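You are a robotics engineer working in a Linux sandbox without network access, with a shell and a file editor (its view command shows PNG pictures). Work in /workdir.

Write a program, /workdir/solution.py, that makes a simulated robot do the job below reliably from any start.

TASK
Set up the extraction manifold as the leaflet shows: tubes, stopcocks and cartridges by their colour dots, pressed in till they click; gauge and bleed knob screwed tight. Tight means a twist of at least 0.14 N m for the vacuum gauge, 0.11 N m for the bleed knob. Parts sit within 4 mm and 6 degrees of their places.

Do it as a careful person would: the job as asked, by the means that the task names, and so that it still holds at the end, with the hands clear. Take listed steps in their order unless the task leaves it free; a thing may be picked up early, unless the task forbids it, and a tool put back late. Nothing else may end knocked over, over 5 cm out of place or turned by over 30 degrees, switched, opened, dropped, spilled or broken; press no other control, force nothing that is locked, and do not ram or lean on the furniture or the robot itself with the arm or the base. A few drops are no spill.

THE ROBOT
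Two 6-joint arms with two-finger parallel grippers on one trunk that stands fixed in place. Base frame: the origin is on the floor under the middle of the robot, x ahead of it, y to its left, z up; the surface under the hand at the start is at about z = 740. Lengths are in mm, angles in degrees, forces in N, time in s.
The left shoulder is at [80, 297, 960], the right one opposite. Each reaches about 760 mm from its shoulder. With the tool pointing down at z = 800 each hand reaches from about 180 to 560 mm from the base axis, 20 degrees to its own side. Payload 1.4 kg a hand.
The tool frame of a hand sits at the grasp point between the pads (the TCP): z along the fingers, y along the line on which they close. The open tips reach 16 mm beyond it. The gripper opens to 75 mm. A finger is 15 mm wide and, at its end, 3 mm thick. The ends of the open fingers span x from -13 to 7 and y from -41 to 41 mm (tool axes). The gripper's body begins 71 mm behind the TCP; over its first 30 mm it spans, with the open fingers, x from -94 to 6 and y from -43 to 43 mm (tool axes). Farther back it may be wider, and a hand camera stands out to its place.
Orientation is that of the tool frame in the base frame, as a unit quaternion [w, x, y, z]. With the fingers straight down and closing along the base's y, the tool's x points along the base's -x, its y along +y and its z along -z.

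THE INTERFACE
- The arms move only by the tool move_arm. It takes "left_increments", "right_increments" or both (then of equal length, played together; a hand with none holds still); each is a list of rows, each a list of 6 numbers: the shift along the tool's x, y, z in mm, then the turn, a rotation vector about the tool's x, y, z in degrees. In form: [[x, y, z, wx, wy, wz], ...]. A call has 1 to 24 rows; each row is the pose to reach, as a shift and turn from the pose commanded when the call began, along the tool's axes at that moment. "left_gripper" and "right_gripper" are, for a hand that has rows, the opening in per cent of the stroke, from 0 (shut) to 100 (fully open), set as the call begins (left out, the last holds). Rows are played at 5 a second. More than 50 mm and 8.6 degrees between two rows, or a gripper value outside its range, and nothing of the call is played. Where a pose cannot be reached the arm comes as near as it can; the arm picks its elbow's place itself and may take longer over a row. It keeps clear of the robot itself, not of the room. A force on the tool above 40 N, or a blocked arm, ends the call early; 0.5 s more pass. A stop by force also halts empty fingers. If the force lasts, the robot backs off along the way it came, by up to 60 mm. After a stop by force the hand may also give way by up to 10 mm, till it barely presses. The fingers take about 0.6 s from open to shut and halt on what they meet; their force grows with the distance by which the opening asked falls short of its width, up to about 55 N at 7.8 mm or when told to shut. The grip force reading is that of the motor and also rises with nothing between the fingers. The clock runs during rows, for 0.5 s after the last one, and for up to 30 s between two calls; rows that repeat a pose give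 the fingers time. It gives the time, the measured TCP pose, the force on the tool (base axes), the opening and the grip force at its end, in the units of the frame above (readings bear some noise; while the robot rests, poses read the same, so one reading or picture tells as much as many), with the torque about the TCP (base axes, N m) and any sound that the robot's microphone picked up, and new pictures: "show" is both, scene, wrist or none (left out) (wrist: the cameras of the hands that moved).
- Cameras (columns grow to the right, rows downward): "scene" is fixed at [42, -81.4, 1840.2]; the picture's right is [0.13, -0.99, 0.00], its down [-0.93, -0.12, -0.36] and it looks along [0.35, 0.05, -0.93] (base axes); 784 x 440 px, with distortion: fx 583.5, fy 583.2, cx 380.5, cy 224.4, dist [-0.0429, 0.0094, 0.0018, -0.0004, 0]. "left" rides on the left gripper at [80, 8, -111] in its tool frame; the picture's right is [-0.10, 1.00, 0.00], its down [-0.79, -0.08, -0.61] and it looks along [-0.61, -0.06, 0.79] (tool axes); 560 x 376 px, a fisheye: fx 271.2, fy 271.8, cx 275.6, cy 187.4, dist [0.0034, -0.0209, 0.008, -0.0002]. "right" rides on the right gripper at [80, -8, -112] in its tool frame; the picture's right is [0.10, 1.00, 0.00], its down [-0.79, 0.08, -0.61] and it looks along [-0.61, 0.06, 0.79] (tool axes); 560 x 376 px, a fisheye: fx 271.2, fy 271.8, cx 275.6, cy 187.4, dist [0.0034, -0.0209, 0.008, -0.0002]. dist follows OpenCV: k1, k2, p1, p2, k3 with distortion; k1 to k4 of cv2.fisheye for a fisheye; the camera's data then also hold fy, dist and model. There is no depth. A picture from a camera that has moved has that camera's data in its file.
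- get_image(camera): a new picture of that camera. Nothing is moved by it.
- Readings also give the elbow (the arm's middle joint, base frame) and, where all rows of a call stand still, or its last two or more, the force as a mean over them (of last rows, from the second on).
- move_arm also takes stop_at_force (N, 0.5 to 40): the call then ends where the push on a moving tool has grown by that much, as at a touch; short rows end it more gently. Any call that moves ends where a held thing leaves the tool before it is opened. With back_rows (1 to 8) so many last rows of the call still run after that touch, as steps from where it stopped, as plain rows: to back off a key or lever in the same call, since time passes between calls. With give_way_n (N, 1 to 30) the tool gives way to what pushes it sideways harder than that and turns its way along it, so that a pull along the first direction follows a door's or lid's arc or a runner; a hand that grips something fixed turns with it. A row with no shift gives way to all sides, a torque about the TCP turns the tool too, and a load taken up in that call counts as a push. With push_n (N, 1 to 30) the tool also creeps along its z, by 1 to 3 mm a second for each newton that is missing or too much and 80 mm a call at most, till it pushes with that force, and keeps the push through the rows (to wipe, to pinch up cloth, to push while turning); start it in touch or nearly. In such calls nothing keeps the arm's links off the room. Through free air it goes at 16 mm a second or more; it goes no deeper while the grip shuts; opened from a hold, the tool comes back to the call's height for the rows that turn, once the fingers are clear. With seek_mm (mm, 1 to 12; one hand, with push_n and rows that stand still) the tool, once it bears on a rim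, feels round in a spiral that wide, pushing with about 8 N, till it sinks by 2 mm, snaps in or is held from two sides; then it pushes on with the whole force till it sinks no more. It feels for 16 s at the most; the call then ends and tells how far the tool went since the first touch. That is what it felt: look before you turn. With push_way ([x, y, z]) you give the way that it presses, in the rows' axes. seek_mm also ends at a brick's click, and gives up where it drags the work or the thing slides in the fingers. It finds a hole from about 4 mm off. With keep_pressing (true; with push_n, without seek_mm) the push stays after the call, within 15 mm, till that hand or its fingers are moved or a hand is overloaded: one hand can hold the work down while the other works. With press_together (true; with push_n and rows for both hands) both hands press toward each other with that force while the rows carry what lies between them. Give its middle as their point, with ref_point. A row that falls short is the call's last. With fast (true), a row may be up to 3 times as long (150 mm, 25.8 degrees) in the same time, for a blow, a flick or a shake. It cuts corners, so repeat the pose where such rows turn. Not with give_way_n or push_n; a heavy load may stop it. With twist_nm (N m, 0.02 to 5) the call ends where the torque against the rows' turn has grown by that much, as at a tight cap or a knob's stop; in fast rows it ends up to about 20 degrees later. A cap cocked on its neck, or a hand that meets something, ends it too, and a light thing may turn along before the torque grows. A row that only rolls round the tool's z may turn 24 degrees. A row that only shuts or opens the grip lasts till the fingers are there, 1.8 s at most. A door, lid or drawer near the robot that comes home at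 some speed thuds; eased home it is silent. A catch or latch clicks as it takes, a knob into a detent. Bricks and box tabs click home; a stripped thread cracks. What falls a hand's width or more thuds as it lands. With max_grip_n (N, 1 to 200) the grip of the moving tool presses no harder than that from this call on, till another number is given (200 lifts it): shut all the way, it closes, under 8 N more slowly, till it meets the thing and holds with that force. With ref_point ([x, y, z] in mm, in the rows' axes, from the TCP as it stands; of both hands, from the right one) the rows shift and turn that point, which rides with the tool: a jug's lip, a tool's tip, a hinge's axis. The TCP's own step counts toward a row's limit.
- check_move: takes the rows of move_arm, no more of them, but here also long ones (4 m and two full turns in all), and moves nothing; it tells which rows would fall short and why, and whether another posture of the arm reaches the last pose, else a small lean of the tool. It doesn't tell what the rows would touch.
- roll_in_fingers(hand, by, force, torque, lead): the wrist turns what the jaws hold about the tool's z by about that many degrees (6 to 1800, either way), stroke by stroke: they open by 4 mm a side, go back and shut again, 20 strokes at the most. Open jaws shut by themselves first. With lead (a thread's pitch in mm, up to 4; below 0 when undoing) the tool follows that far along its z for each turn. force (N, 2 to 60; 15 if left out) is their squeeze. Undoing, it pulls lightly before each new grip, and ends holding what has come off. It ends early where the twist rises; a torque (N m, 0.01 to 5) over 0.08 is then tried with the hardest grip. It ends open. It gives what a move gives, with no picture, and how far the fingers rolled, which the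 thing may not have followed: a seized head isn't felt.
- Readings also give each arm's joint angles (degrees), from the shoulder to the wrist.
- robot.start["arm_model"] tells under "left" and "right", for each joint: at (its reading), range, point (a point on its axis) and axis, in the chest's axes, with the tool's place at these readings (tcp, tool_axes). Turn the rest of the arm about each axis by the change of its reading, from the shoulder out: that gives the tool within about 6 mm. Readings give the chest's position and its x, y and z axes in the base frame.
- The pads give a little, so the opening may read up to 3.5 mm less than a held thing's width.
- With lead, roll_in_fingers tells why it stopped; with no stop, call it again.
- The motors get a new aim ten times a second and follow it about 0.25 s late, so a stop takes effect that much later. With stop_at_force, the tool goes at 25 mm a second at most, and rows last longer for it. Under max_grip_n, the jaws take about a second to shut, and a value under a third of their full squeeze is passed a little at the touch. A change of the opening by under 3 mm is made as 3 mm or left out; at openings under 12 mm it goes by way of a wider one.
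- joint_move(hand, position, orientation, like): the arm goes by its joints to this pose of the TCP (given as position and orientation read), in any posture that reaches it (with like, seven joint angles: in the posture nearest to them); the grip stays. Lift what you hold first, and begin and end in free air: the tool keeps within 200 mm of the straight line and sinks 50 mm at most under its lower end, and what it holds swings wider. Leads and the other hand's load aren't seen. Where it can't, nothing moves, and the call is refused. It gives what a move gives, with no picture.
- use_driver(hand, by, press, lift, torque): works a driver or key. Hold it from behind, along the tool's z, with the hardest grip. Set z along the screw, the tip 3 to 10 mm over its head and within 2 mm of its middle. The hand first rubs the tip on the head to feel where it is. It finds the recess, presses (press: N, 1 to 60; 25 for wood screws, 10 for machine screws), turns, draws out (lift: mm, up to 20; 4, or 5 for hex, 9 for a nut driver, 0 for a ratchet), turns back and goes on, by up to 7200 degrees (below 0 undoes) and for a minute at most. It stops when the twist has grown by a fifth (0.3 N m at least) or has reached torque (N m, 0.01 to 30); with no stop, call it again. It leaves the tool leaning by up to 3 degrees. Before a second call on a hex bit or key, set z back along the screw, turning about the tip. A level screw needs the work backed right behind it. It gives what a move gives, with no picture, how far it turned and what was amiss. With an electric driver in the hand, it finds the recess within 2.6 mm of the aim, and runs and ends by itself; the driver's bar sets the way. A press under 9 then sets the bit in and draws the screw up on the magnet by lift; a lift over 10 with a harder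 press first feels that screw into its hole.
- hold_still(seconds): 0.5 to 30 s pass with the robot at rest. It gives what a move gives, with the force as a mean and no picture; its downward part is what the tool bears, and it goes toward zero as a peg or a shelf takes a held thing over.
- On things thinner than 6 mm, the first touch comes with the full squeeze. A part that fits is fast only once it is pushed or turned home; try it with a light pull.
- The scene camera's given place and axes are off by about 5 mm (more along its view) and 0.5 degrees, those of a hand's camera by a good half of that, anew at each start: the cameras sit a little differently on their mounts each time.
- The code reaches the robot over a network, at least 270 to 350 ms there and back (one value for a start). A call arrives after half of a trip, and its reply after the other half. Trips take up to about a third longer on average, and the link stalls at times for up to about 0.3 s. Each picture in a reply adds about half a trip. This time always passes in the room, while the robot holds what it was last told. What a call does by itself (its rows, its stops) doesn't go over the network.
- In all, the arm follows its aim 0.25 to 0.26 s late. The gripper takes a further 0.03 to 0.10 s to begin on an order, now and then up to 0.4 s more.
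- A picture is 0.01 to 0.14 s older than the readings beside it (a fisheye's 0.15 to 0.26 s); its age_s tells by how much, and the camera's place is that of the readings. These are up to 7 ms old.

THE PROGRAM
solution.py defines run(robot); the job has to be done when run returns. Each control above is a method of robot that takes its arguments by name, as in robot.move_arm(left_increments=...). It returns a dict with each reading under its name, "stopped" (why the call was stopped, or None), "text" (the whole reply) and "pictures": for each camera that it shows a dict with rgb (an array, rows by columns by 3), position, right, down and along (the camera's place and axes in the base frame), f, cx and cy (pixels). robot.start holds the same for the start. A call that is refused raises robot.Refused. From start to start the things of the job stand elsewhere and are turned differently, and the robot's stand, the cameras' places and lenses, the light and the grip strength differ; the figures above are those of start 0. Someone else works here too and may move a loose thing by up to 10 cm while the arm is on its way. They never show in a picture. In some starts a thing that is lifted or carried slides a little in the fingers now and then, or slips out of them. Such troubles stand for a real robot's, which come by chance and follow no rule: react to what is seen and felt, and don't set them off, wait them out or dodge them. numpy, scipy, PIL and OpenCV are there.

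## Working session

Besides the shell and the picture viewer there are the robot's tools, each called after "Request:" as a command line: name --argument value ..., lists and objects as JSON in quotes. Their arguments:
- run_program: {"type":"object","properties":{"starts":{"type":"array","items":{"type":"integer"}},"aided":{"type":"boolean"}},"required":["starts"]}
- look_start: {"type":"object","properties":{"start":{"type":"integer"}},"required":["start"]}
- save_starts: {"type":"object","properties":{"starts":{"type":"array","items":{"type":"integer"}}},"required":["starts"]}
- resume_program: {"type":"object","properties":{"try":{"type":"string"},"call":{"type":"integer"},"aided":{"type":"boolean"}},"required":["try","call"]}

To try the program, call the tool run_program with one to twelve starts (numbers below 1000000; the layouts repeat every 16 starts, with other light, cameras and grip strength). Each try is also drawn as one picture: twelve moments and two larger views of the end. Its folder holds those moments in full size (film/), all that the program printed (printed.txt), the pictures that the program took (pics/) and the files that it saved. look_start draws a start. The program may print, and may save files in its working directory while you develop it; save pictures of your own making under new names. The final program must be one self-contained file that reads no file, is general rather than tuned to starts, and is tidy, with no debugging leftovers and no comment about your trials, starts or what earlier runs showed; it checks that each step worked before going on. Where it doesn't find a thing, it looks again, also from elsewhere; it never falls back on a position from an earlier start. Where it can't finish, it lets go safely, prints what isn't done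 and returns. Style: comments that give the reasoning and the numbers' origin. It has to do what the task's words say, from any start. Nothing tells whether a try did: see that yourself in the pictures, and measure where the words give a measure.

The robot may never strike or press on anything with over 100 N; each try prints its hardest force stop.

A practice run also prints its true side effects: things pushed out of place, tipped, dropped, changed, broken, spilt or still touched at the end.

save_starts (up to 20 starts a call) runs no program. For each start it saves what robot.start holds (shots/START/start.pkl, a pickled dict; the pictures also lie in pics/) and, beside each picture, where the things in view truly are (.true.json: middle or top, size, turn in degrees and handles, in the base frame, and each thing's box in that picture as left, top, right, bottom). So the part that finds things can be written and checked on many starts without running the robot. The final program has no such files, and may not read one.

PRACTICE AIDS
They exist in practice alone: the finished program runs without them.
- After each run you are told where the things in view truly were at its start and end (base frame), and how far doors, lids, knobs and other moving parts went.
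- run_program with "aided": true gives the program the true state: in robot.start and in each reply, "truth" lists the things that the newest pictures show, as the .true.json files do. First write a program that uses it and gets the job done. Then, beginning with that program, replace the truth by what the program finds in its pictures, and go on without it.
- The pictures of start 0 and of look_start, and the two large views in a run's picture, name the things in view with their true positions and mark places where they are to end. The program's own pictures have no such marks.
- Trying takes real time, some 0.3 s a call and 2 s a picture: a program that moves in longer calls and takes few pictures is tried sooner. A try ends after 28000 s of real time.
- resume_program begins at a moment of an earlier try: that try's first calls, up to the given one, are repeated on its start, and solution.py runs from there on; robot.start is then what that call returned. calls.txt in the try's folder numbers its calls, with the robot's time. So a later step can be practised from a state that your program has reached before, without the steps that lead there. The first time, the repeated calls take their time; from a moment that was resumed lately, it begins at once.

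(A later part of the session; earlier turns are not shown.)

```bash
cd /workdir; cat src/e_world.py; sed -n 1,260p src/f_plan.py
```

```text
# ---------------------------------------------------------------- the bench

# Where things of this job can lie: within the arms' reach, short of the next bench's kit.
AREA = ((160, 900), (-740, 680))
# The bench top, and the robot's plate, mast and arm columns out to where check_move refuses a pose.
FURNITURE = [block((0, 1500), (-1500, 1500), (BENCH - 200, BENCH - 1)), block((-150, 174), (-424, 424), (790, 855)),
             block((-150, 40), (-70, 70), (855, 1600))] + [rod(71, 855, 1010, *shoulder(hand)[:2]) for hand in HANDS]


class World:
    """All things, where they are believed to be."""

    def __init__(self):
        for kind in ('tank', 'rack', 'lid', 'leaflet', 'tray', 'stand', 'gauge', 'knob', 'plug'):
            setattr(self, kind, Thing(kind))
        self.parts = {kind: [Thing(kind) for _ in COLOURS] for kind in TRAY_ROWS}
        self.things = [self.tank, self.rack, self.lid, self.leaflet, self.tray, self.stand, self.gauge,
                       self.knob, self.plug] + sum(self.parts.values(), [])
        self.stocked = False
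        self.borders, self.mishaps = None, []

    def placed(self, without=()):
        """Things with a known place; one that fell from a hand has none."""
        return [t for t in self.things if t.pose is not None and t.holder is None and t not in without
                and not (t.astray and t.pose[2, 3] > BENCH + 30)]

    def riders(self, thing):
        return [t for t in self.things if t.seat is thing]

    def put(self, thing, T):
        """Give a thing a new pose; what stands in it goes along."""
        for rider in self.riders(thing) if thing.pose is not None else ():
            rider.pose = T @ inverse(thing.pose) @ rider.pose
        thing.pose = T

    def obstacles(self, without=(), more=()):
        return Solids(FURNITURE + [s for t in self.placed(without) for s in t.solids()] + list(more))

    def fallen(self):
        """The solids of things that fell from a hand, as high as they can have landed."""
        return [s for t in self.things if t.astray for s in t.solids(raised(t.pose, min(0, BENCH + TANK_RIM - t.pose[2, 3])))]

    def ground(self, area, thing):
        """Points on which a thing may rest: the bench, and for one that fell also the large things."""
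        points = np.stack(np.meshgrid(*[np.arange(*span, 4.0) for span in area], BENCH), -1).reshape(-1, 3)
        if thing.astray:
            large = [t for t in self.placed([thing, self.leaflet]) if t.kind not in RESTS]
            points[:, 2] = Solids([s for t in large for s in t.solids(clear=False)]).top(points)
        return points

    def sunk(self, thing):
        """How far a thing reaches down into the tank."""
        points = apply(inverse(self.tank.pose), skin(thing.solids())[:, :3])
        return np.max(TANK_RIM - points[(np.abs(points[:, :2]) < (111, 38)).all(1), 2], initial=0)

    def bad_luck(self, poses):
        """A cost for tool poses like those in which something went wrong, so that a new try differs."""
        return sum(4 * (np.linalg.norm((poses - T)[..., :3, 3], axis=-1) < 50)
                   * (np.linalg.norm((poses - T)[..., :3, :3], axis=(-2, -1)) < 0.5) for T in self.mishaps)

    def mark_borders(self):
        solids = Solids([s for t in self.placed() for s in t.solids()])
        self.borders = solids.low.min(0)[:2], solids.high.max(0)[:2]

    def screens(self, without=(), more=()):
        return Solids(FURNITURE[1:] + [s for t in self.placed(without) for s in t.solids(clear=False)] + list(more))

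    def edges(self, thing, without=()):
        """A thing's own edges, with those of the parts in it where these stand in plain view."""
        if thing is self.tray and not self.riders(thing):
            filled = [moved(pose((x, y, z)), Thing(kind).edges) for kind, (y, z, _) in TRAY_ROWS.items()
                      for x in TRAY_X[:5]]
            return np.vstack([thing.edges] + [edges[edges[:, 2] > 45] for edges in filled] * (not self.stocked))
        if thing.kind in ('stopcock', 'plug'):
            return np.vstack([luer_outline(), thing.edges[thing.edges[:, TINT].max(1) > 0]])
        riders = [r for r in self.riders(thing) if r not in without and thing in (self.tray, self.lid)]
        return np.vstack([thing.edges] + [moved(inverse(thing.pose) @ r.pose, r.edges) for r in riders])


# ---------------------------------------------------------------- planning grips

# Round parts: the width between the pads, the width to open for, and places to hold them: the
# height in the part, how far beyond the TCP it lies (the tips end at 16), and a cost.
ROUND_GRIPS = {'tube': (16, 16, ((90, 7, 0), (93, 9, 1), (70, 5, 2), (88, 11, 3), (50, 11, 4), (75, 13, 6))),
               'cartridge': (15.6, 21, ((45, 6, 0), (36, 8, 1), (70, 4, 4), (45, 11, 3), (58, 11, 4), (25, 11, 4),
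                                        (45, 13, 6), (68, 13, 7))),
               'stopcock': (12, 12, ((29, 7, 0), (31, 11, 3), (24, 14, 6), (23, 16, 9), (32, 14, 10), (31, 16, 13))),
               'plug': (11.4, 11.4, ((20, 9, 0), (21, 12, 3), (17, 14, 6), (17, 16, 9))),
               'gauge': (42, 42, ((30, 4, 0), (30, 9, 1), (37, 4, 2), (34, 11, 3))),
               'knob': (26, 26, ((22, 8, 0), (25, 9, 1), (22, 11, 2), (18, 11, 3)))}
# The fingers open by twice the hand's usual miss on each side, at the least.
SLACK = 3.0
# Costs rank plans by their risk: an easy carry has about 7, and a stop on the way adds this much.
STOPOVER = 12.0


@functools.cache
def grips(kind):
    """All grips on a kind of thing, each with the tool's pose in the thing's frame.

    Grips that end in the same hold share their key: those that differ by a spin of a round thing,
    and those that are tilted against the lid's bar, which squares itself to the pads.
    """
    if kind == 'rack':
        rows = [(azimuth, lean, 0, 0, 97, 4, width, width + 8, 8 * (width > 6) + abs(lean - 15) / 30)
                for azimuth, width in ((90, 6), (270, 6), (0, 30), (180, 30)) for lean in range(-60, 76, 5)]
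    elif kind == 'lid':
        rows = [(azimuth, lean, tilt, x, 32 + tip_drop(lean, 9) + 0.28 * abs(tilt), 9, 24, 34 - abs(tilt) / 2.5,
                 (x / 12) ** 2 + abs(lean) / 15 + abs(tilt))
                for azimuth in (0, 180) for lean in range(-20, 56, 5) for x in (0, -12, 12, -24, 24) for tilt in (0, -7, 7, -14, 14)]
    else:
        width, span, places = ROUND_GRIPS[kind]
        # A stopcock has ten flats, and may turn in the fingers unless two of them meet the pads. Lying on
        # one of them, it offers only its corners to the shallow grips that keep the tips off the bench.
        rows = [(azimuth, lean, tilt, 0, height, beyond, width, span + abs(tilt) / 3,
                 cost + min(abs(lean - 20) / 15, 4) + abs(tilt) / 4)
                for lean in range(-180, 180, 5) for height, beyond, cost in places
                for tilt in (range(-30, 31, 10) if kind in VALVE_HOLES and abs(lean) < 75 else (0, -13, 13)[:1 + 2 * (beyond > 12)])
                for azimuth in (range(18 * (beyond > 12), 360, 36) if kind == 'stopcock' else range(0, 360, 10))]
    azimuth, lean, tilt, x, height, beyond, width, span, cost = np.array(rows, float).T
    axes = turn(2, azimuth) @ turn(0, tilt) @ turn(1, 180 - lean)
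    key = np.arange(len(rows)) // (36 if kind in SPINNING else 5 if kind == 'lid' else 1)
    return SimpleNamespace(frame=pose(np.column_stack([x, 0 * x, height]), axes) @ pose(np.outer(-beyond, EZ)),
                           lean=lean, tilt=tilt, height=height, firm=beyond <= 12, width=width, span=span, cost=cost, key=key)


def tip_drop(lean, beyond):
    """How far the tips' lowest corner is under a point on the tool's axis."""
    return 7.5 * abs(np.sin(np.radians(lean))) + (16 - beyond) * np.cos(np.radians(lean))


def clearance(hand, joints, gap, solids, load=None, within=25.0):
    """How far the arm, and the balls of its load in the tool's frame, are from the solids."""
    frames = links(hand, joints)
    parts = [(frames[6], part) for part in (*hand_balls(hand, round(gap)), load) if part is not None]
    for T, part in parts + [(frames[k], part) for k, part in ARM_BALLS.items()]:
        gaps = solids.distance(apply(T, part[:, :3]), max(within, 0) + part[:, 3].max() + 1)
        within = min(within, (gaps - part[:, 3]).min())
    return within


def rough_clearance(hand, poses, gaps, solids):
    """The same for many tool poses at once, from the hand's corners alone."""
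    corners = [(7.5, 2.7, 16), (-7, 2.7, 16), (7.5, 13, -24), (-39, 13, -24), (-23, 6.5, -4), (-58, 26, -47), (7.5, 26, -47)]
    fixed = [(x, y, z, 3) for x in (-94, -44, 6) for y in (-43, 0, 43) for z in (-62, -92) if x == -94 or y and z == -62]
    fixed = np.array(fixed + [(-OFFSET, 0, -180, 38), (84, -8 * SIDE[hand], -117, 26)])
    fingers = corners + np.outer(gaps / 2, EY)[:, None]
    points = np.concatenate([fingers, fingers * (1, -1, 1), np.tile(fixed[:, :3], (len(poses), 1, 1))], 1)
    points = points @ poses[:, :3, :3].transpose(0, 2, 1) + poses[:, None, :3, 3]
    radii = np.r_[np.zeros(2 * len(corners)), fixed[:, 3]]
    return np.min([(solids.distance(points[:, some].reshape(-1, 3), 8 + radii[some].max()).reshape(len(poses), -1)
                    - radii[some]).min(1) for some in (radii < 5, radii > 5)], 0).clip(max=8)


def strain(joints):
    """A cost for postures near the joints' ends; the last 8 degrees may be needed to make up for the arm's error."""
    twisted, left = np.abs(joints[..., 5]) + np.abs(joints[..., 4] - 90), leeway(joints)
    return (4 * np.maximum(0, 1 - left / 20) ** 2 + np.maximum(0, 8 - left)).sum(-1) + twisted / 60


def tightness(room):
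    return 20 / (np.maximum(room, -1.9) + 2)


class Site:
    """A pose in which a thing is taken or put, and the grips that a hand can use there.

    The pose is given in the frame of the seat, if there is one; the thing sits `depth` deep in it.
    """

    def __init__(self, world, thing, seat, local, depth=0.0):
        self.thing, self.seat, self.local, self.depth = thing, seat, local, depth
        self.at, self.lift = self.place(), max(depth + 15, 30)
        self.others, self.own = world.obstacles([thing]), Solids(thing.solids(self.at))
        self.table, self.bad_luck, self.guesses, self.checked = grips(thing.kind), world.bad_luck, {}, {}
        self.usable = self.table.firm | (seat is not world.lid)
        if thing is world.lid and self.at[2, 2] > 0.997:
            self.usable = self.table.tilt == 0

    def place(self):
        return self.local if self.seat is None else self.seat.pose @ self.local

    def hover(self, frame):
        """The height over a grip from which the tips are well above the thing."""
        return max(self.lift, self.own.high[:, 2].max() + 14 - apply(self.at @ frame, (0, 0, 16))[2])

    def awkward(self, poses):
        return 8 * np.abs(poses[..., 2, 1]) + self.bad_luck(poses)

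    def guess(self, hand):
        """A hopeful cost of each grip, from the joints and the hand's corners."""
        if hand not in self.guesses:
            _, slope, rise = (self.at[2, :3] @ self.table.frame[:, :3, :3]).T
            some = np.flatnonzero((rise < -0.25) & (np.abs(slope) < 0.52) & self.usable)
            poses = self.at @ self.table.frame[some]
            low, high = posture(hand, poses), posture(hand, raised(poses, self.lift))
            able = np.minimum(leeway(low), leeway(high)).min(1) > 3
            some, costs = some[able], np.full(len(slope), np.inf)
            if len(some):
                room = rough_clearance(hand, poses[able], self.table.span[some] + 2 * SLACK, self.others)
                costs[some] = (np.where(room > 0.8, tightness(room), np.inf) + strain(low[able]) + strain(high[able]) / 2
                               + self.awkward(poses[able]) + self.table.cost[some] / 2)
            self.guesses[hand] = costs.reshape(self.table.key[-1] + 1, -1)
        return self.guesses[hand]

    def cost(self, hand, frame, gap, least=0.8):
        """The cost of the open hand's way straight down to a grip; endless if it has less room than asked."""
        heights = [height for height in (0, 8, 18, 30, 50, 75, 100) if height < self.hover(frame) - 4]
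        way = posture(hand, pose(np.outer(heights + [self.hover(frame)], EZ)) @ self.at @ frame)
        room = 8.0 if leeway(way).min() > 1.5 + least else -np.inf
        for joints in way:
            if room < least or clearance(hand, joints, gap, self.own, within=2) < least:
                return np.inf
            room = clearance(hand, joints, gap, self.others, within=room)
        cost = tightness(room) + strain(way[0]) + strain(way[-1]) / 2 + self.awkward(self.at @ frame)
        if self.seat is None:
            eye = apply(links(hand, way[-1])[6], camera_place(hand))
            cost += 3 * screened((self.own.low.min(0) + self.own.high.max(0))[None] / 2, eye, self.others, -2, 25)[0]
        return cost if room >= least else np.inf

    def best(self, hand, key):
        """The cost and number of the best grip with this key."""
        if (hand, key) not in self.checked:
            guesses, best = self.guess(hand)[key], (np.inf, 0)
            for k in np.argsort(guesses)[:8]:
                if guesses[k] < best[0] - 0.5:
                    number = key * len(guesses) + k
                    cost = self.cost(hand, self.table.frame[number], self.table.span[number] + 2 * SLACK)
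                    best = min(best, (cost + self.table.cost[number] / 2, number))
            self.checked[hand, key] = best
        return self.checked[hand, key]

    def opening(self, hand, frame, span):
        """As wide as the fingers can open here without coming much nearer to anything."""
        narrow = self.cost(hand, frame, span + 2 * SLACK, -1.5)
        wider = [span + 2 * slack for slack in (8, 6, 4.5)]
        return next((gap for gap in wider if self.cost(hand, frame, gap, -1.5) < narrow + 0.7), span + 2 * SLACK)

    def spin_for(self, hand, hold, span):
        """The cost and the spin of the best way to put the thing here as it now lies in the hand."""
        spins = spun(2, np.arange(0, 360 if self.thing.kind in SPINNING else 1, 5.0))
        poses = self.at @ spins @ inverse(hold)
        joints, gap, best = posture(hand, poses), span + 2 * SLACK, (np.inf, 0)
        guesses = (tightness(rough_clearance(hand, poses, np.full(len(poses), gap), self.others)) + 1.5 * strain(joints)
                   + self.awkward(poses) + np.where(leeway(joints).min(1) > 0, 0, np.inf))
        for k in np.argsort(guesses):
            if guesses[k] < best[0] - 0.3:
                best = min(best, (self.cost(hand, spins[k] @ inverse(hold), gap, -1.5), k))
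        return best[0], spins[best[1]]


def transfer(start, end):
    """The best way to carry a thing from one site to another in one grip: cost, hand, grip's number."""
    guesses = np.array([start.guess(hand).min(1) + end.guess(hand).min(1) for hand in HANDS])
    best = np.inf, HANDS[0], 0
    for count, cell in enumerate(np.argsort(guesses, axis=None)[:120]):
        # The longer the search has gone on, the more a grip must promise to be worth a check.
        if guesses.flat[cell] >= best[0] - count / 8:
            break
        hand, key = HANDS[cell // guesses.shape[1]], cell % guesses.shape[1]
        cost, number = start.best(hand, key)
        if cost < best[0]:
            best = min(best, (cost + end.best(hand, key)[0], hand, number))
    return best


def rough_grip(site):
    """Any pinch at all of a small thing that no proper grip reaches: hand, tool's pose in the thing, opening."""
    solids, ranked = site.thing.solids(site.at), []
    azimuth, lean, tilt, aside, beyond = np.array(list(itertools.product(
        range(0, 360, 10), range(-45, 76, 8), range(-40, 41, 10), (0, -4, 4), (5, 9, 13))), float).T
    axes, middle = turn(2, azimuth) @ turn(0, tilt) @ turn(1, 180 - lean), solids[0][0][:3, 3]
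    reach = axes[:, :, 1] @ (skin(solids)[:, :3] - middle).T
    gaps = np.minimum(np.ptp(reach, axis=1) + 2 * SLACK, STROKE)
    poses = pose(middle) @ pose(axes=axes) @ pose(np.column_stack([aside, (reach.min(1) + reach.max(1)) / 2, -beyond]))
    # Closing pads turn a thing square to themselves, unless they meet it nearly end on.
    costs = 12 * (axes[:, :, 1] @ site.at[:3, 2]) ** 2 + np.abs(aside) + beyond ** 2 / 20 + site.awkward(poses)
    for hand in HANDS:
        joints = posture(hand, poses)
        some = np.flatnonzero(np.minimum(leeway(joints), leeway(posture(hand, raised(poses, site.lift)))).min(1) > 2)
        room = rough_clearance(hand, poses[some], gaps[some], site.others) if len(some) else np.zeros(0)
        ranked += [(cost, hand, k) for cost, k, free in zip(costs[some] + tightness(room) + strain(joints[some]), some, room) if free > 0]
    for _, hand, k in sorted(ranked)[:1500]:
        if np.isfinite(site.cost(hand, inverse(site.at) @ poses[k], gaps[k], 0)):
            return hand, inverse(site.at) @ poses[k], gaps[k]
    raise Impasse(f'no hand gets at the {site.thing.name}')


def best_stroke(site):
    """The grip from which a hand turns a valve part farthest: hand, tool's pose in the part, angle."""
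    table, ranked = site.table, []
    usable = (table.lean % 10 == 0) & (np.abs(table.lean - 15) < 50) & (table.tilt == 0)
    for hand, key in itertools.product(HANDS, np.unique(table.key[usable & np.isin(table.height, (25, 30))])):
        costs, frames = site.guess(hand)[key].copy(), table.frame[table.key == key]
        gap = table.span[table.key == key][0] + 2 * SLACK
        for k in np.flatnonzero(np.isfinite(costs)):
            if clearance(hand, posture(hand, site.at @ frames[k]), gap, site.others, within=5) < 3.5:
                costs[k] = np.inf
        for k in np.flatnonzero(np.isfinite(costs)):
            worst = np.maximum.accumulate(costs[k - np.arange(15)])
            # Gripping and letting go take as long as turning by 60 degrees and back.
            merits = 100 * np.arange(15) / (np.arange(15) + 6) - 1.5 * worst - 20 * frames[k][2, 0] ** 2
            ranked.append((merits.max(), hand, frames[k], gap, 10 * merits.argmax()))
    for _, hand, frame_, gap, angle in sorted(ranked, key=lambda entry: -entry[0]):
        if angle >= 20 and np.isfinite([site.cost(hand, spun(2, -a) @ frame_, gap) for a in (0, angle)]).all():
            return hand, frame_, angle
    raise Trouble(f'no hand can turn the {site.thing.name}')


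# ---------------------------------------------------------------- planning ways

# All joints but the first, with the hand drawn in and high over everything on the bench.
TUCKED = (5, 100, 55, 90, 0)


def cheapest_chain(costs, true_cost, rounds):
    """The cheapest chain from node 0 to node 1. The costs are hopes: only promising legs are checked."""
    checked = set()
    for _ in range(rounds):
        before = dijkstra(costs, indices=1, return_predecessors=True)[1]
        if before[0] < 0:
            break
        chain = [0]
        while chain[-1] != 1:
            chain.append(before[chain[-1]])
        fresh = [leg for leg in zip(chain, chain[1:]) if leg not in checked]
        if not fresh:
            return chain
        for leg in fresh:
            checked.add(leg)
            costs[leg] = costs[leg[::-1]] = true_cost(*leg)
            if np.isinf(costs[leg]):
                break
    return None


def bench_room(world, thing):
```

```bash
cd /workdir; sed -n 260,460p src/f_plan.py; cat src/g_belief.py
```

```text
def bench_room(world, thing):
    """A function that tells how far points of the bench are from other things and from its edges."""
    cells = np.stack(np.meshgrid(np.arange(*AREA[0], 4.0), np.arange(*AREA[1], 4.0), BENCH, indexing='ij'), -1)[:, :, 0]
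    solids = Solids([s for t in world.placed([thing]) for s in t.solids()])
    room = np.min([solids.distance(cells.reshape(-1, 3) + height * EZ, 70) for height in (5, 25)], 0)
    # The bench is known to reach a little beyond where things stood on it.
    inside = np.minimum(cells[..., :2] - world.borders[0], world.borders[1] - cells[..., :2]).min(-1)
    room = np.minimum(room.reshape(cells.shape[:2]), np.minimum(inside + 40, cells[..., 0] - 195))

    def lookup(points):
        index = np.clip(np.rint((points[..., :2] - cells[0, 0, :2]) / 4).astype(int), 0, np.array(room.shape) - 1)
        return room[index[..., 0], index[..., 1]]

    return lookup


def footprint(thing, at):
    points = skin(thing.solids(at))[:, :2]
    return points[np.unique(np.rint(points / 12), axis=0, return_index=True)[1]]


def free_holes(world, thing):
    """Sites in the holes of the tray, and for a tube of the rack, in which nothing stands."""
    rows = {'tube': ('tube', 'cartridge'), 'cartridge': ('tube', 'cartridge'), 'stopcock': ('stopcock',), 'plug': ('stopcock',)}
    holes = [(world.tray, (x, *TRAY_ROWS[row][:2]), TRAY_TOP) for row in rows.get(thing.kind, ())
             for x in TRAY_X[:5 + (row == 'stopcock')]]
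    holes += [(world.rack, (x, 0, 4), RACK_TOP) for x in PORTS.values() if thing.kind == 'tube']
    taken = np.array([t.pose[:3, 3] for t in world.placed()])
    return [Site(world, thing, seat, spun(2, angle, place), rim - place[2]) for seat, place, rim in holes
            if np.linalg.norm(taken - apply(seat.pose, place), axis=1).min() > 10
            for angle in ([0] if thing.kind in SPINNING else range(0, 360, 90))]


def free_spots(world, thing):
    """Sites on the open bench: handy for the one arm, for the other, for both, and near the thing."""
    room, sites = bench_room(world, thing), []
    spots = np.stack(np.meshgrid(np.arange(220, 600, 15.0), np.arange(-600, 600, 15.0), BENCH), -1).reshape(-1, 3)
    awkward = [np.abs(np.linalg.norm((spots - shoulder(hand))[:, :2], axis=1) - 360) for hand in HANDS]
    wishes = awkward + [2 * np.maximum(*awkward), np.minimum(*awkward) + np.linalg.norm(spots - thing.pose[:3, 3], axis=1)]
    for rest in RESTS.get(thing.kind, [pose()])[:2]:
        for angle in [0] if thing.kind in SPINNING and rest[2, 2] > 0.9 else range(0, 360, 30):
            free = room(spots[:, None, :2] + footprint(thing, spun(2, angle) @ rest)).min(1)
            for k in {np.argmin(wish + np.abs(spots[:, 1]) / 10 + 3000 / np.maximum(free, 0.1)) for wish in wishes}:
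                if free[k] > 12:
                    sites.append(Site(world, thing, None, spun(2, angle, spots[k]) @ rest))
    return sites


def route(world, start, goals):
    """The first leg of the best chain of carries to one of the goals: hand, grip's number, site."""
    legs = {}

    def true_cost(a, b):
        if b != 1 and (a, b) not in legs:
            legs[a, b] = transfer(sites[a], sites[b])
        return 1 if b == 1 else legs[a, b][0] + STOPOVER

    # Node 1 stands for all goals. Stopovers are only looked at if no single carry is good enough.
    for stopovers in (False, True):
        sites = [start, start] + goals
        if stopovers:
            sites += free_holes(world, start.thing) + (free_spots(world, start.thing) if start.seat is None else [])
        guesses = np.array([np.concatenate([site.guess(hand).min(1) for hand in HANDS]) for site in sites])
        costs = np.array([(guesses + row).min(1) for row in guesses]) + STOPOVER
        costs[1] = costs[:, 1] = [1 if site in goals else np.inf for site in sites]
        chain = cheapest_chain(costs, true_cost, 40)
        if chain and (stopovers or legs[0, chain[1]][0] < STOPOVER + 10):
            return *legs[0, chain[1]][1:], sites[chain[1]]
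    return None


def drag_grips():
    """Ways to pull the lid along the bench: the tool's pose in the lid, whether it hooks, a cost."""
    for azimuth, x, lean, tilt in itertools.product((0, 180), (0, -45, 45, -95, 95), range(-20, 51, 10), (0, -12, 12, -22, 22)):
        axes = turn(2, azimuth) @ turn(0, tilt) @ turn(1, 180 - lean)
        place = x, 0, 31.5 + tip_drop(lean, 9) + 0.28 * abs(tilt)
        yield pose(place, axes) @ pose((0, 0, -9)), False, abs(x) / 30 + abs(lean) / 15 + abs(tilt) / 2
    # Open fingers hook behind the bar with the corners on the camera's side, which reaches farthest.
    for azimuth, x, lean in itertools.product((90, -90), (0, -20, 20), range(0, 56, 5)):
        corner = x, np.sign(azimuth) * (17 + 9 * np.tan(np.radians(lean))), 33
        yield tool_pose(corner, azimuth, lean) @ pose((-7.5, 0, -16)), True, 1 + abs(x) / 10 + (lean / 16) ** 2


def best_drag(world, site):
    """A straight pull that brings the lid nearest to easy reach: hand, tool's pose in it, hook, shift."""
    room, foot = bench_room(world, site.thing), footprint(site.thing, site.at)
    least = min(10, room(foot).min() - 3)
    grid = np.stack(np.meshgrid(*[np.arange(-30, 31)] * 2, 0, indexing='ij'), -1)[:, :, 0]
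    shifts = 10 * grid @ site.at[:3, :3].T
    free = room(shifts[:, :, None, :2] + foot).min(2) > least
    radius = np.min([np.linalg.norm((site.at[:3, 3] + shifts - shoulder(hand))[..., :2], axis=2) for hand in HANDS], 0)
    # What is left to do from each place; a place that only leads on to a good one counts as good too.
    left = np.where(free, np.maximum(radius - 420, 0), np.inf)
    for size in [(1, 3), (3, 1)] * 40:
        left = np.where(free, np.minimum(left, minimum_filter(left, size) + 2), np.inf)
    rays = np.arange(1, 26)[:, None] * spokes(24)[:, None]
    cells = tuple(np.rint(rays[..., k] + 30).astype(int) for k in (0, 1))
    shifts, gains, ranked = 10 * rays @ site.at[:3, :3].T, left[30, 30] - left[cells], []
    for hand, (frame_, hook, cost) in itertools.product(HANDS, drag_grips()):
        gap = 60 if hook else 32
        if leeway(posture(hand, site.at @ frame_)).min() > 3 and np.isfinite(site.cost(hand, frame_, gap, 0.5)):
            joints = posture(hand, pose(shifts) @ site.at @ frame_)
            able = free[cells] & (leeway(joints).min(2) > 3)
            if hook:
                able &= unit(rays) @ unit(frame_[:3, 0] * (1, 1, 0)) > 0.95
            # A pull that misses the lid's middle tends to turn it.
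            lever = np.abs(np.cross(frame_[:3, 3], unit(rays))[..., 2])
            merits = np.where(np.logical_and.accumulate(able, 1), gains, -np.inf)
            for ray, k in enumerate(merits.argmax(1)):
                if merits[ray, k] > 3:
                    ranked.append((merits[ray, k] - 5 * cost - lever[ray, k] / 3, hand, frame_, hook, gap, shifts[ray, k]))
    for _, hand, frame_, hook, gap, shift in sorted(ranked, key=lambda entry: -entry[0]):
        way = posture(hand, pose(np.outer(np.linspace(0, 1, 12), shift)) @ site.at @ frame_)
        if all(clearance(hand, joints, gap, site.others, within=4) > 3 for joints in way):
            return hand, frame_, hook, shift
    return None


def sweep(hand, start, end):
    """About how far the hand's outermost points go, and how far it turns, between two postures."""
    tools = [links(hand, start + (end - start) * share)[6] for share in np.linspace(0, 1, 5)]
    corners = np.array([apply(T, [(0, 0, 16), (100, 0, -120), (-90, 0, -70)]) for T in tools])
    return (4 * np.linalg.norm(np.diff(corners, axis=0), axis=2).max(),
            4 * max(apart(A, B)[1] for A, B in zip(tools, tools[1:])))


def harm_of_a_fall(world, thing, hold):
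    """A function of tool poses: how bad it is if the thing falls there. Worst is high up or over the tank."""
    large = [t for t in world.placed([world.leaflet]) if t.kind not in RESTS or t.seat]
    T, half, _ = block((-118, 118), (-45, 45), (0, TANK_RIM))
    solids = Solids(FURNITURE[:2] + [s for t in large for s in t.solids()] + [(world.tank.pose @ T, half, 0)])
    cells = np.moveaxis(np.mgrid[0:1000:8, -1000:1000:8], 0, -1)
    heights = maximum_filter(solids.top(cells) - BENCH, 7 if thing.kind in RESTS else 3)
    own = Solids(thing.solids(pose()))
    corners = apply(hold, list(itertools.product(*zip(own.low.min(0), own.high.max(0)))))

    def harm(poses):
        points = corners @ np.swapaxes(poses[..., :3, :3], -1, -2) + poses[..., None, :3, 3]
        index = np.clip(np.rint((points[..., :2] - cells[0, 0]) / 8).astype(int), 0, np.array(heights.shape) - 1)
        return 1.5 * ((points[..., 2].min(-1) - BENCH) / 100) ** 2 + heights[index[..., 0], index[..., 1]].max(-1) / 25

    return harm


def find_way(hand, start, end, gap, solids, opening=None, load=None, harm=None):
    """Postures that lead from one to the other in straight joint moves, clear of the solids.

    The shortest chain through a few postures above both ends is tried; a leg that comes too near
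    to something is struck out. The margin shrinks toward the ends, to what they have themselves.
    The fingers take their new opening as the last leg begins. A load goes low over the open bench
    where it can, as a person would carry glassware.
    """
    def room(joints, gaps):
        return min(clearance(hand, joints, some, solids, load, 50) for some in gaps)

    def spare(joints, gaps):
        place = links(hand, joints)[6][:3, 3]
        return room(joints, gaps) - min(margin, *[own - 1 + growth * np.linalg.norm(place - T[:3, 3]) for T, own in ends])

    def true_cost(a, b):
        length, share = sweep(hand, vias[a], vias[b])[0] + 1, 0.0
        while share < 1:
            gaps = [gap] if b != 1 or opening is None else [opening] + [gap] * bool(share * length < 60)
            free = spare(vias[a] + (vias[b] - vias[a]) * share, gaps)
            if free < 0:
                return np.inf
            share += max(free, 5) / length
        return costs[a, b]

    ends = [(links(hand, joints)[6], room(joints, [some])) for joints, some in ((start, gap), (end, opening or gap))]
    high, low = [np.r_[joints[0], TUCKED] for joints in (start, end)], []
    for (T, _), height, back in itertools.product(ends, (35, 70, 120, 180, 250), (0, 0.6, 1.5)):
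        inward = unit((shoulder(hand) - T[:3, 3]) * (1, 1, 0))
        high.append(posture(hand, pose(height * (EZ + back * inward)) @ T))
    lowest, highest = sorted(T[2, 3] + 15 for T, _ in ends)
    for share, level, radius in itertools.product((0, 0.5, 1), (lowest, highest + 10), (80, 170)) if harm else ():
        T = links(hand, start + (end - start) * share)[6]
        low += list(posture(hand, pose(radius * spokes(8, share) + (level - T[2, 3]) * EZ) @ T))
    random = np.random.default_rng(0)
    for nodes, margin, growth, extra in [(high + low, 22, 0.12, 0)] * bool(low) + [(high, 22, 0.12, 0), (high, 12, 0.12, 1), (high, 5, 0.02, 2)]:
        vias = np.vstack([nodes] + [nodes + random.normal(0, (6, 6, 6, 15, 15, 25), np.shape(nodes)) for _ in range(extra)])
        vias = np.vstack([start, end] + [via for via in np.clip(vias, LIMITS[:, 0] + 4, LIMITS[:, 1] - 4) if spare(via, [gap]) > 0])
        costs = np.linalg.norm((vias[:, None] - vias) * (8, 8, 7, 4, 3, 2), axis=2) + 30
        if harm:
            poses = links(hand, np.moveaxis(np.linspace(vias[:, None], vias[None], 9), -1, 0))[6]
            harms = harm(poses)
            costs += 100 + (np.linalg.norm(np.diff(poses[..., :3, 3], axis=0), axis=-1) * (harms[1:] + harms[:-1]) / 2).sum(0)
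        chain = cheapest_chain(costs, true_cost, 400)
        if chain:
            return vias[chain]
    raise Trouble('there is no free way for the arm')


# ---------------------------------------------------------------- where the hands truly are

class Belief:
    """A Kalman filter over the errors of the arms' readings and of the things' places.

    An arm's error is a row in its tool frame, and the sum of many small causes. The mean and the
    spread of each are those that pictures of fixed things showed.
    """
    CAUSES = np.array(
        # A part that holds only near the posture of the last picture.
        [(0, 0.6)] * 3 + [(0, 0.08)] * 3
        # Offsets of the joints.
        + [(0, 0.8), (0, 0.4), (0, 0.4), (0, 2.3), (0, 1.6), (0, 2.0)]
        # The hand's weight bends the shoulder and two joints of the wrist, and takes up the play of these two.
        + [(0.14, 0.06), (0.35, 0.2), (0.35, 0.4), (0.13, 0.1), (0.13, 0.1)]
        # The shoulder sits a little off and leans back, and each link sits a little off on the one before.
        + [(0, 4), (0, 4), (-2.2, 4), (0, 0.2), (-0.97, 0.45), (0, 0.1)] + ([(0, 0.7)] * 3 + [(0, 0.11)] * 3) * 7)
    MASS_CENTRE = np.array([-OFFSET, 0, -130])

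    def __init__(self, world):
        self.world = world
        self.anchors = dict.fromkeys(HANDS, np.zeros(6))
        sizes = [len(self.CAUSES)] * 2 + [6] * len(world.things)
        ends = np.cumsum(sizes)
        self.slots = {key: np.arange(end - size, end) for key, size, end in zip([*HANDS, *world.things], sizes, ends)}
        self.mean, self.covariance = np.zeros(ends[-1]), np.eye(ends[-1])
        for hand in HANDS:
            self.mean[self.slots[hand]] = np.divide(*self.CAUSES.T)

    def nearness(self, hand, joints):
        return np.exp(-0.5 * (np.linalg.norm(joints - self.anchors[hand]) / 30) ** 2)

    def terms(self, hand, joints):
        """What each cause, at the size of its spread, does to the tool at these joints."""
        frames, slopes = links(hand, joints), joint_slopes(hand, joints)
        down = -frames[6][2, :3]
        weight = np.r_[np.degrees(down), np.cross(self.MASS_CENTRE, down)] @ slopes / 100
        columns = [np.eye(6) * self.nearness(hand, joints), slopes, (slopes * weight)[:, [1, 3, 4]],
                   (slopes * np.tanh(10 * weight))[:, 3:5]]
        for T in inverse(frames[6]) @ np.array([pose(shoulder(hand))] + frames):
            axes = T[:3, :3]
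            columns.append(np.block([[axes, np.radians(np.cross(T[:3, 3], axes.T)).T], [0 * axes, axes]]))
        return np.hstack(columns) * self.CAUSES[:, 1]

    def error(self, hand, joints):
        return from_row(self.terms(hand, joints) @ self.mean[self.slots[hand]])

    def spread(self, key, joints=None):
        """The spread of a thing's row, or of a hand's at these joints."""
        terms = np.eye(6) if joints is None else self.terms(key, joints)
        return np.sqrt(np.diag(terms @ self.covariance[np.ix_(self.slots[key], self.slots[key])] @ terms.T))

    def loosen(self, key, spread, kept=1.0):
        """Add doubt to a thing's place, or to the local part of a hand's; keep a share of the old."""
        slot = self.slots[key][:6]
        self.mean[slot] *= kept
        self.covariance[slot] *= kept
        self.covariance[:, slot] *= kept
        self.covariance[slot, slot] += np.square(spread)

    def arrive(self, hand, joints):
        """Move the local part to a new posture; friction renews a little of it even in the same."""
        kept = 0.8 * self.nearness(hand, joints)
        self.loosen(hand, np.sqrt(1 - kept ** 2), kept)
        self.anchors[hand] = joints

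    def learn(self, hand, joints, fit, seen):
        """Take in what a fit says about the hand and the things seen, each with its number in it."""
        numbers = [0, *seen.values()]
        cells = np.concatenate([6 * k + np.arange(6) for k in numbers])
        spreads = np.concatenate([fit.spreads[k] for k in numbers])
        # Taking the fit's own prior out again leaves what the picture alone has told.
        certainty = np.linalg.inv(fit.covariance[np.ix_(cells, cells)])
        pull, certainty = certainty @ fit.rows.ravel()[cells], certainty - np.eye(len(cells))
        terms = np.zeros((len(cells), len(self.mean)))
        terms[:6, self.slots[hand]] = self.terms(hand, joints)
        for row, thing in enumerate(seen, 1):
            terms[6 * row + np.arange(6), self.slots[thing]] = 1
        terms /= spreads[:, None]
        cross = self.covariance @ terms.T
        gain = cross @ np.linalg.inv(np.eye(len(cells)) + certainty @ terms @ cross)
        self.mean += gain @ pull
        self.covariance -= gain @ certainty @ cross.T
        self.covariance = (self.covariance + self.covariance.T) / 2
        for thing in self.world.placed():
            if thing.seat is None:
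                self.world.put(thing, nudged(thing.pose, self.mean[self.slots[thing]] * (1, 1, 1, 1, 1, not thing.is_round())))
            self.mean[self.slots[thing]] = 0


class View:
    """A hand's picture with the readings that belong to it."""

    def __init__(self, arm, data):
        self.arm, self.data, self.gap = arm, data, arm.gap
        arm.sense(Picture(data).place @ inverse(arm.given_mount))
        self.read, self.joints = arm.trailing(arm.lag) @ arm.read, arm.joints
        self.load, self.hold = arm.load, arm.hold

    @functools.lru_cache(maxsize=4)
    def picture(self):
        picture, view = Picture(self.data), inverse(self.arm.mount)
        for front, side in itertools.product((False, True), (1, -1)):
            finger = (FINGER + (0, self.gap / 2, 0))[(FINGER[:, 0] > 7) | (not front)] * (1, side, 1)
            for part in (finger[finger[:, 2] > -31], finger[finger[:, 2] < -29]):
                picture.hide(apply(view, part), front)
        picture.hide(apply(view, BODY), True)
        return picture

    def tool(self):
        return self.read @ self.arm.belief.error(self.arm.hand, self.joints)

    def camera(self):
        return self.tool() @ self.arm.mount


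class Arm:
    """One arm, moved by true poses: what the belief knows of its error is allowed for."""

    def __init__(self, robot, hand, belief):
        self.robot, self.hand, self.belief = robot, hand, belief
        self.load = self.hold = self.grasp = self.width = self.span = None
        self.refuge, self.heard, self.joints, self.lag = 0.0, '', np.zeros(6), 0.0
        self.note(robot.start)
        self.aim = self.read
        self.mount = self.given_mount = inverse(self.read) @ Picture(robot.start['pictures'][hand]).place

    def sense(self, read):
        """Take in a reading of the pose. No weight loads the first joint, so the arm trails its motor by its play."""
        joints = posture(self.hand, read)
        self.read, self.joints, self.lag = read, joints, np.clip(self.lag + joints[0] - self.joints[0], -PLAY, PLAY)

    def trailing(self, lag):
        return spun(2, -SIDE[self.hand] * lag, shoulder(self.hand)) @ pose(-shoulder(self.hand))

    def note(self, reply):
        quaternion = np.roll(reply[self.hand + '_orientation'], -1)
        self.sense(pose(reply[self.hand + '_position'], Rotation.from_quat(quaternion).as_matrix()))
        self.gap = reply[self.hand + '_finger_gap']
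        self.force = np.array(reply[self.hand + '_wrist_force'])
        self.torque = np.array(reply[self.hand + '_ft_torque'])
        self.stopped, self.text = reply.get('stopped'), reply.get('text', '')
        self.heard += self.text.partition('heard')[2]

    def place(self):
        return self.trailing(self.lag) @ self.read @ self.belief.error(self.hand, self.joints)

    def view(self):
        return View(self, self.robot.get_image(camera=self.hand)['pictures'][self.hand])

    def calibrate(self, views):
        """Find the camera's place on the hand from the open fingers, the one sharp thing in a mean."""
        picture = Picture({**views[0].data, 'rgb': np.mean([view.data['rgb'] for view in views], 0)})
        fit = Fit(picture, pose(), self.given_mount, [0] * 6)
        if fit.add(finger_outline(), pose(), [2.5, 2.5, 3, 0.3, 0.3, 0.3], held=True):
            self.mount = inverse(fit.view(1))

    def play(self, rows, opening=None, **options):
        """One call of move_arm; False if it was stopped. `aim` keeps count of the commanded pose."""
        if opening is not None:
            options[self.hand + '_gripper'] = float(np.clip(100 * opening / STROKE, 0, 100))
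        try:
            self.note(self.robot.move_arm(**{self.hand + '_increments': np.round(rows, 3).tolist()}, **options))
        except self.robot.Refused as refusal:
            raise Trouble(f'a move was refused: {refusal}') from refusal
        short = 'out of reach' in self.text
        if short or self.stopped and 'stop_at_force' not in options:
            self.aim = self.read
        else:
            # A touch leaves the aim on the rows' line, as far as the tool got.
            way, got = rows[-1][:3], to_row(inverse(self.aim) @ self.read)[:3]
            self.aim = self.aim @ from_row(rows[-1] * (np.clip(way @ got / (way @ way + 1e-6), 0, 1) if self.stopped else 1))
        if self.load and self.gap < self.width - PAD_GIVE:
            raise Trouble(f'the {self.lose().name} slipped out')
        if short:
            raise Trouble(f'the {self.hand} arm falls short')
        return not self.stopped

    def follow(self, poses, trust=1.0, wait=False, **options):
        """Go through true poses; False if stopped.

        Friction leaves the hand about 1 mm behind its aim. Going on the same way the lag stays, so
        the rows count from the reading (trust 1); going to and fro they count from the aim (0).
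        """
        self.aim = self.aim @ from_row(trust * to_row(inverse(self.aim) @ self.read))
        for first in range(0, len(poses), 23):
            # A first row that stands still lasts until the fingers are there.
            joints, lag, last = self.joints - self.lag * np.eye(6)[0], self.lag, np.zeros(6)
            rows = [last] * (wait and not first)
            for T in poses[first:first + 23]:
                swing = joints[0]
                for _ in range(2):
                    joints = np.clip(posture(self.hand, T @ inverse(self.belief.error(self.hand, joints))), *RANGES.T)
                # To swing the arm at all, its motor first has to cross the play.
                lag = np.clip(lag + 4 * (joints[0] - swing), -PLAY, PLAY)
                step = to_row(inverse(self.aim @ from_row(last)) @ self.trailing(-lag) @ links(self.hand, joints)[6])
                last = to_row(from_row(last) @ from_row(within_a_row(step)))
                rows.append(last)
            if not self.play(rows, **options):
                return False
        return True

    def line(self, T, step=8.0, **options):
        start = self.place()
        row = to_row(inverse(start) @ T)
        count = int(max(np.linalg.norm(row[:3]), 3 * np.linalg.norm(row[3:])) / step) + 1
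        return self.follow([start @ from_row(row * (k + 1) / count) for k in range(count)], **options)

    def swing(self, end, **options):
        """A straight move of the joints that starts and ends softly."""
        start = posture(self.hand, self.place())
        length, angle = sweep(self.hand, start, end)
        count = int(max(length / 26, angle / 5)) + 3
        shares = (1 - np.cos(np.pi * np.arange(1, count + 1) / count)) / 2
        if not self.follow([links(self.hand, start + (end - start) * share)[6] for share in shares], 0.4, **options):
            raise Trouble(f'the {self.hand} arm was stopped on its way')

    def grip(self, opening, **options):
        self.play(np.zeros((1, 6)), opening, **options)

    def relax(self):
        """Take off what the hand still presses with."""
        if apart(self.aim, self.read)[0] > 2:
            self.follow([self.place()] * int(apart(self.aim, self.read)[1] / 8 + 1), 0)

    def bear(self, force):
        """One step toward pushing the held thing straight down with a force; False if it was stopped.

        The wrist is far softer than the shoulder, so a plain move down would lever the thing sideways.
        Instead each joint makes up most of what its torque lacks for an upright force at the thing's foot.
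        """
        back, joints = self.read[:3, :3].T, posture(self.hand, self.aim)
        wanted = force * back @ EZ
        lack = np.r_[back @ self.force - wanted, 1000 * back @ self.torque - np.cross(self.hold[:3, 3], wanted)]
        joints = np.clip(joints + 0.8 * stretch(self.hand, self.joints, lack), *RANGES.T)
        return self.play([within_a_row(to_row(inverse(self.aim) @ links(self.hand, joints)[6]))] * 2)

    def press(self, most, rim=np.inf):
        """Press the held thing down, harder by steps and one more after it has snapped, and ease off. True if it has.

        It is given up on if three light pushes have not got its foot below the height `rim`.
        """
        start, self.heard = (self.place() @ self.hold)[:3, 3], ''
        for force in range(8, most + 1, 3):
            snapped, stopped = 'snap' in self.heard, not self.bear(force)
            # The links bend, so the readings sink by 0.3 to 0.8 mm a newton; more means that it has slid off.
            foot = (self.place() @ self.hold)[:3, 3]
            slid = np.hypot(*(foot - start)[:2]) > 7 + 0.35 * force or start[2] - foot[2] > 10 + 0.8 * force
            if snapped or stopped or slid or force > 11 and foot[2] + 0.3 * self.force[2] > rim:
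                break
        for _ in range(6):
            if self.force[2] > 3:
                self.bear(max(self.force[2] - 14, -2))
        return 'snap' in self.heard

    def take(self, thing, hold, width, span):
        """Note that a thing is in the hand: its pose there, its width between the pads and at its widest."""
        self.load, self.hold, self.grasp, self.width, self.span = thing, hold, hold, width, span
        thing.holder, thing.seat, thing.vouched = self, None, False

    def lose(self):
        """Note that the held thing is no longer in the hand."""
        thing, self.load = self.load, None
        thing.pose, thing.holder, thing.astray = self.place() @ self.hold, None, True
        return thing

    def withdraw(self):
        """Straight up to the height at which the last travel ended, which is in free air."""
        rise, self.refuge = self.refuge - self.place()[2, 3], 0.0
        if rise > 5:
            self.relax()
            self.line(raised(self.place(), rise))
```

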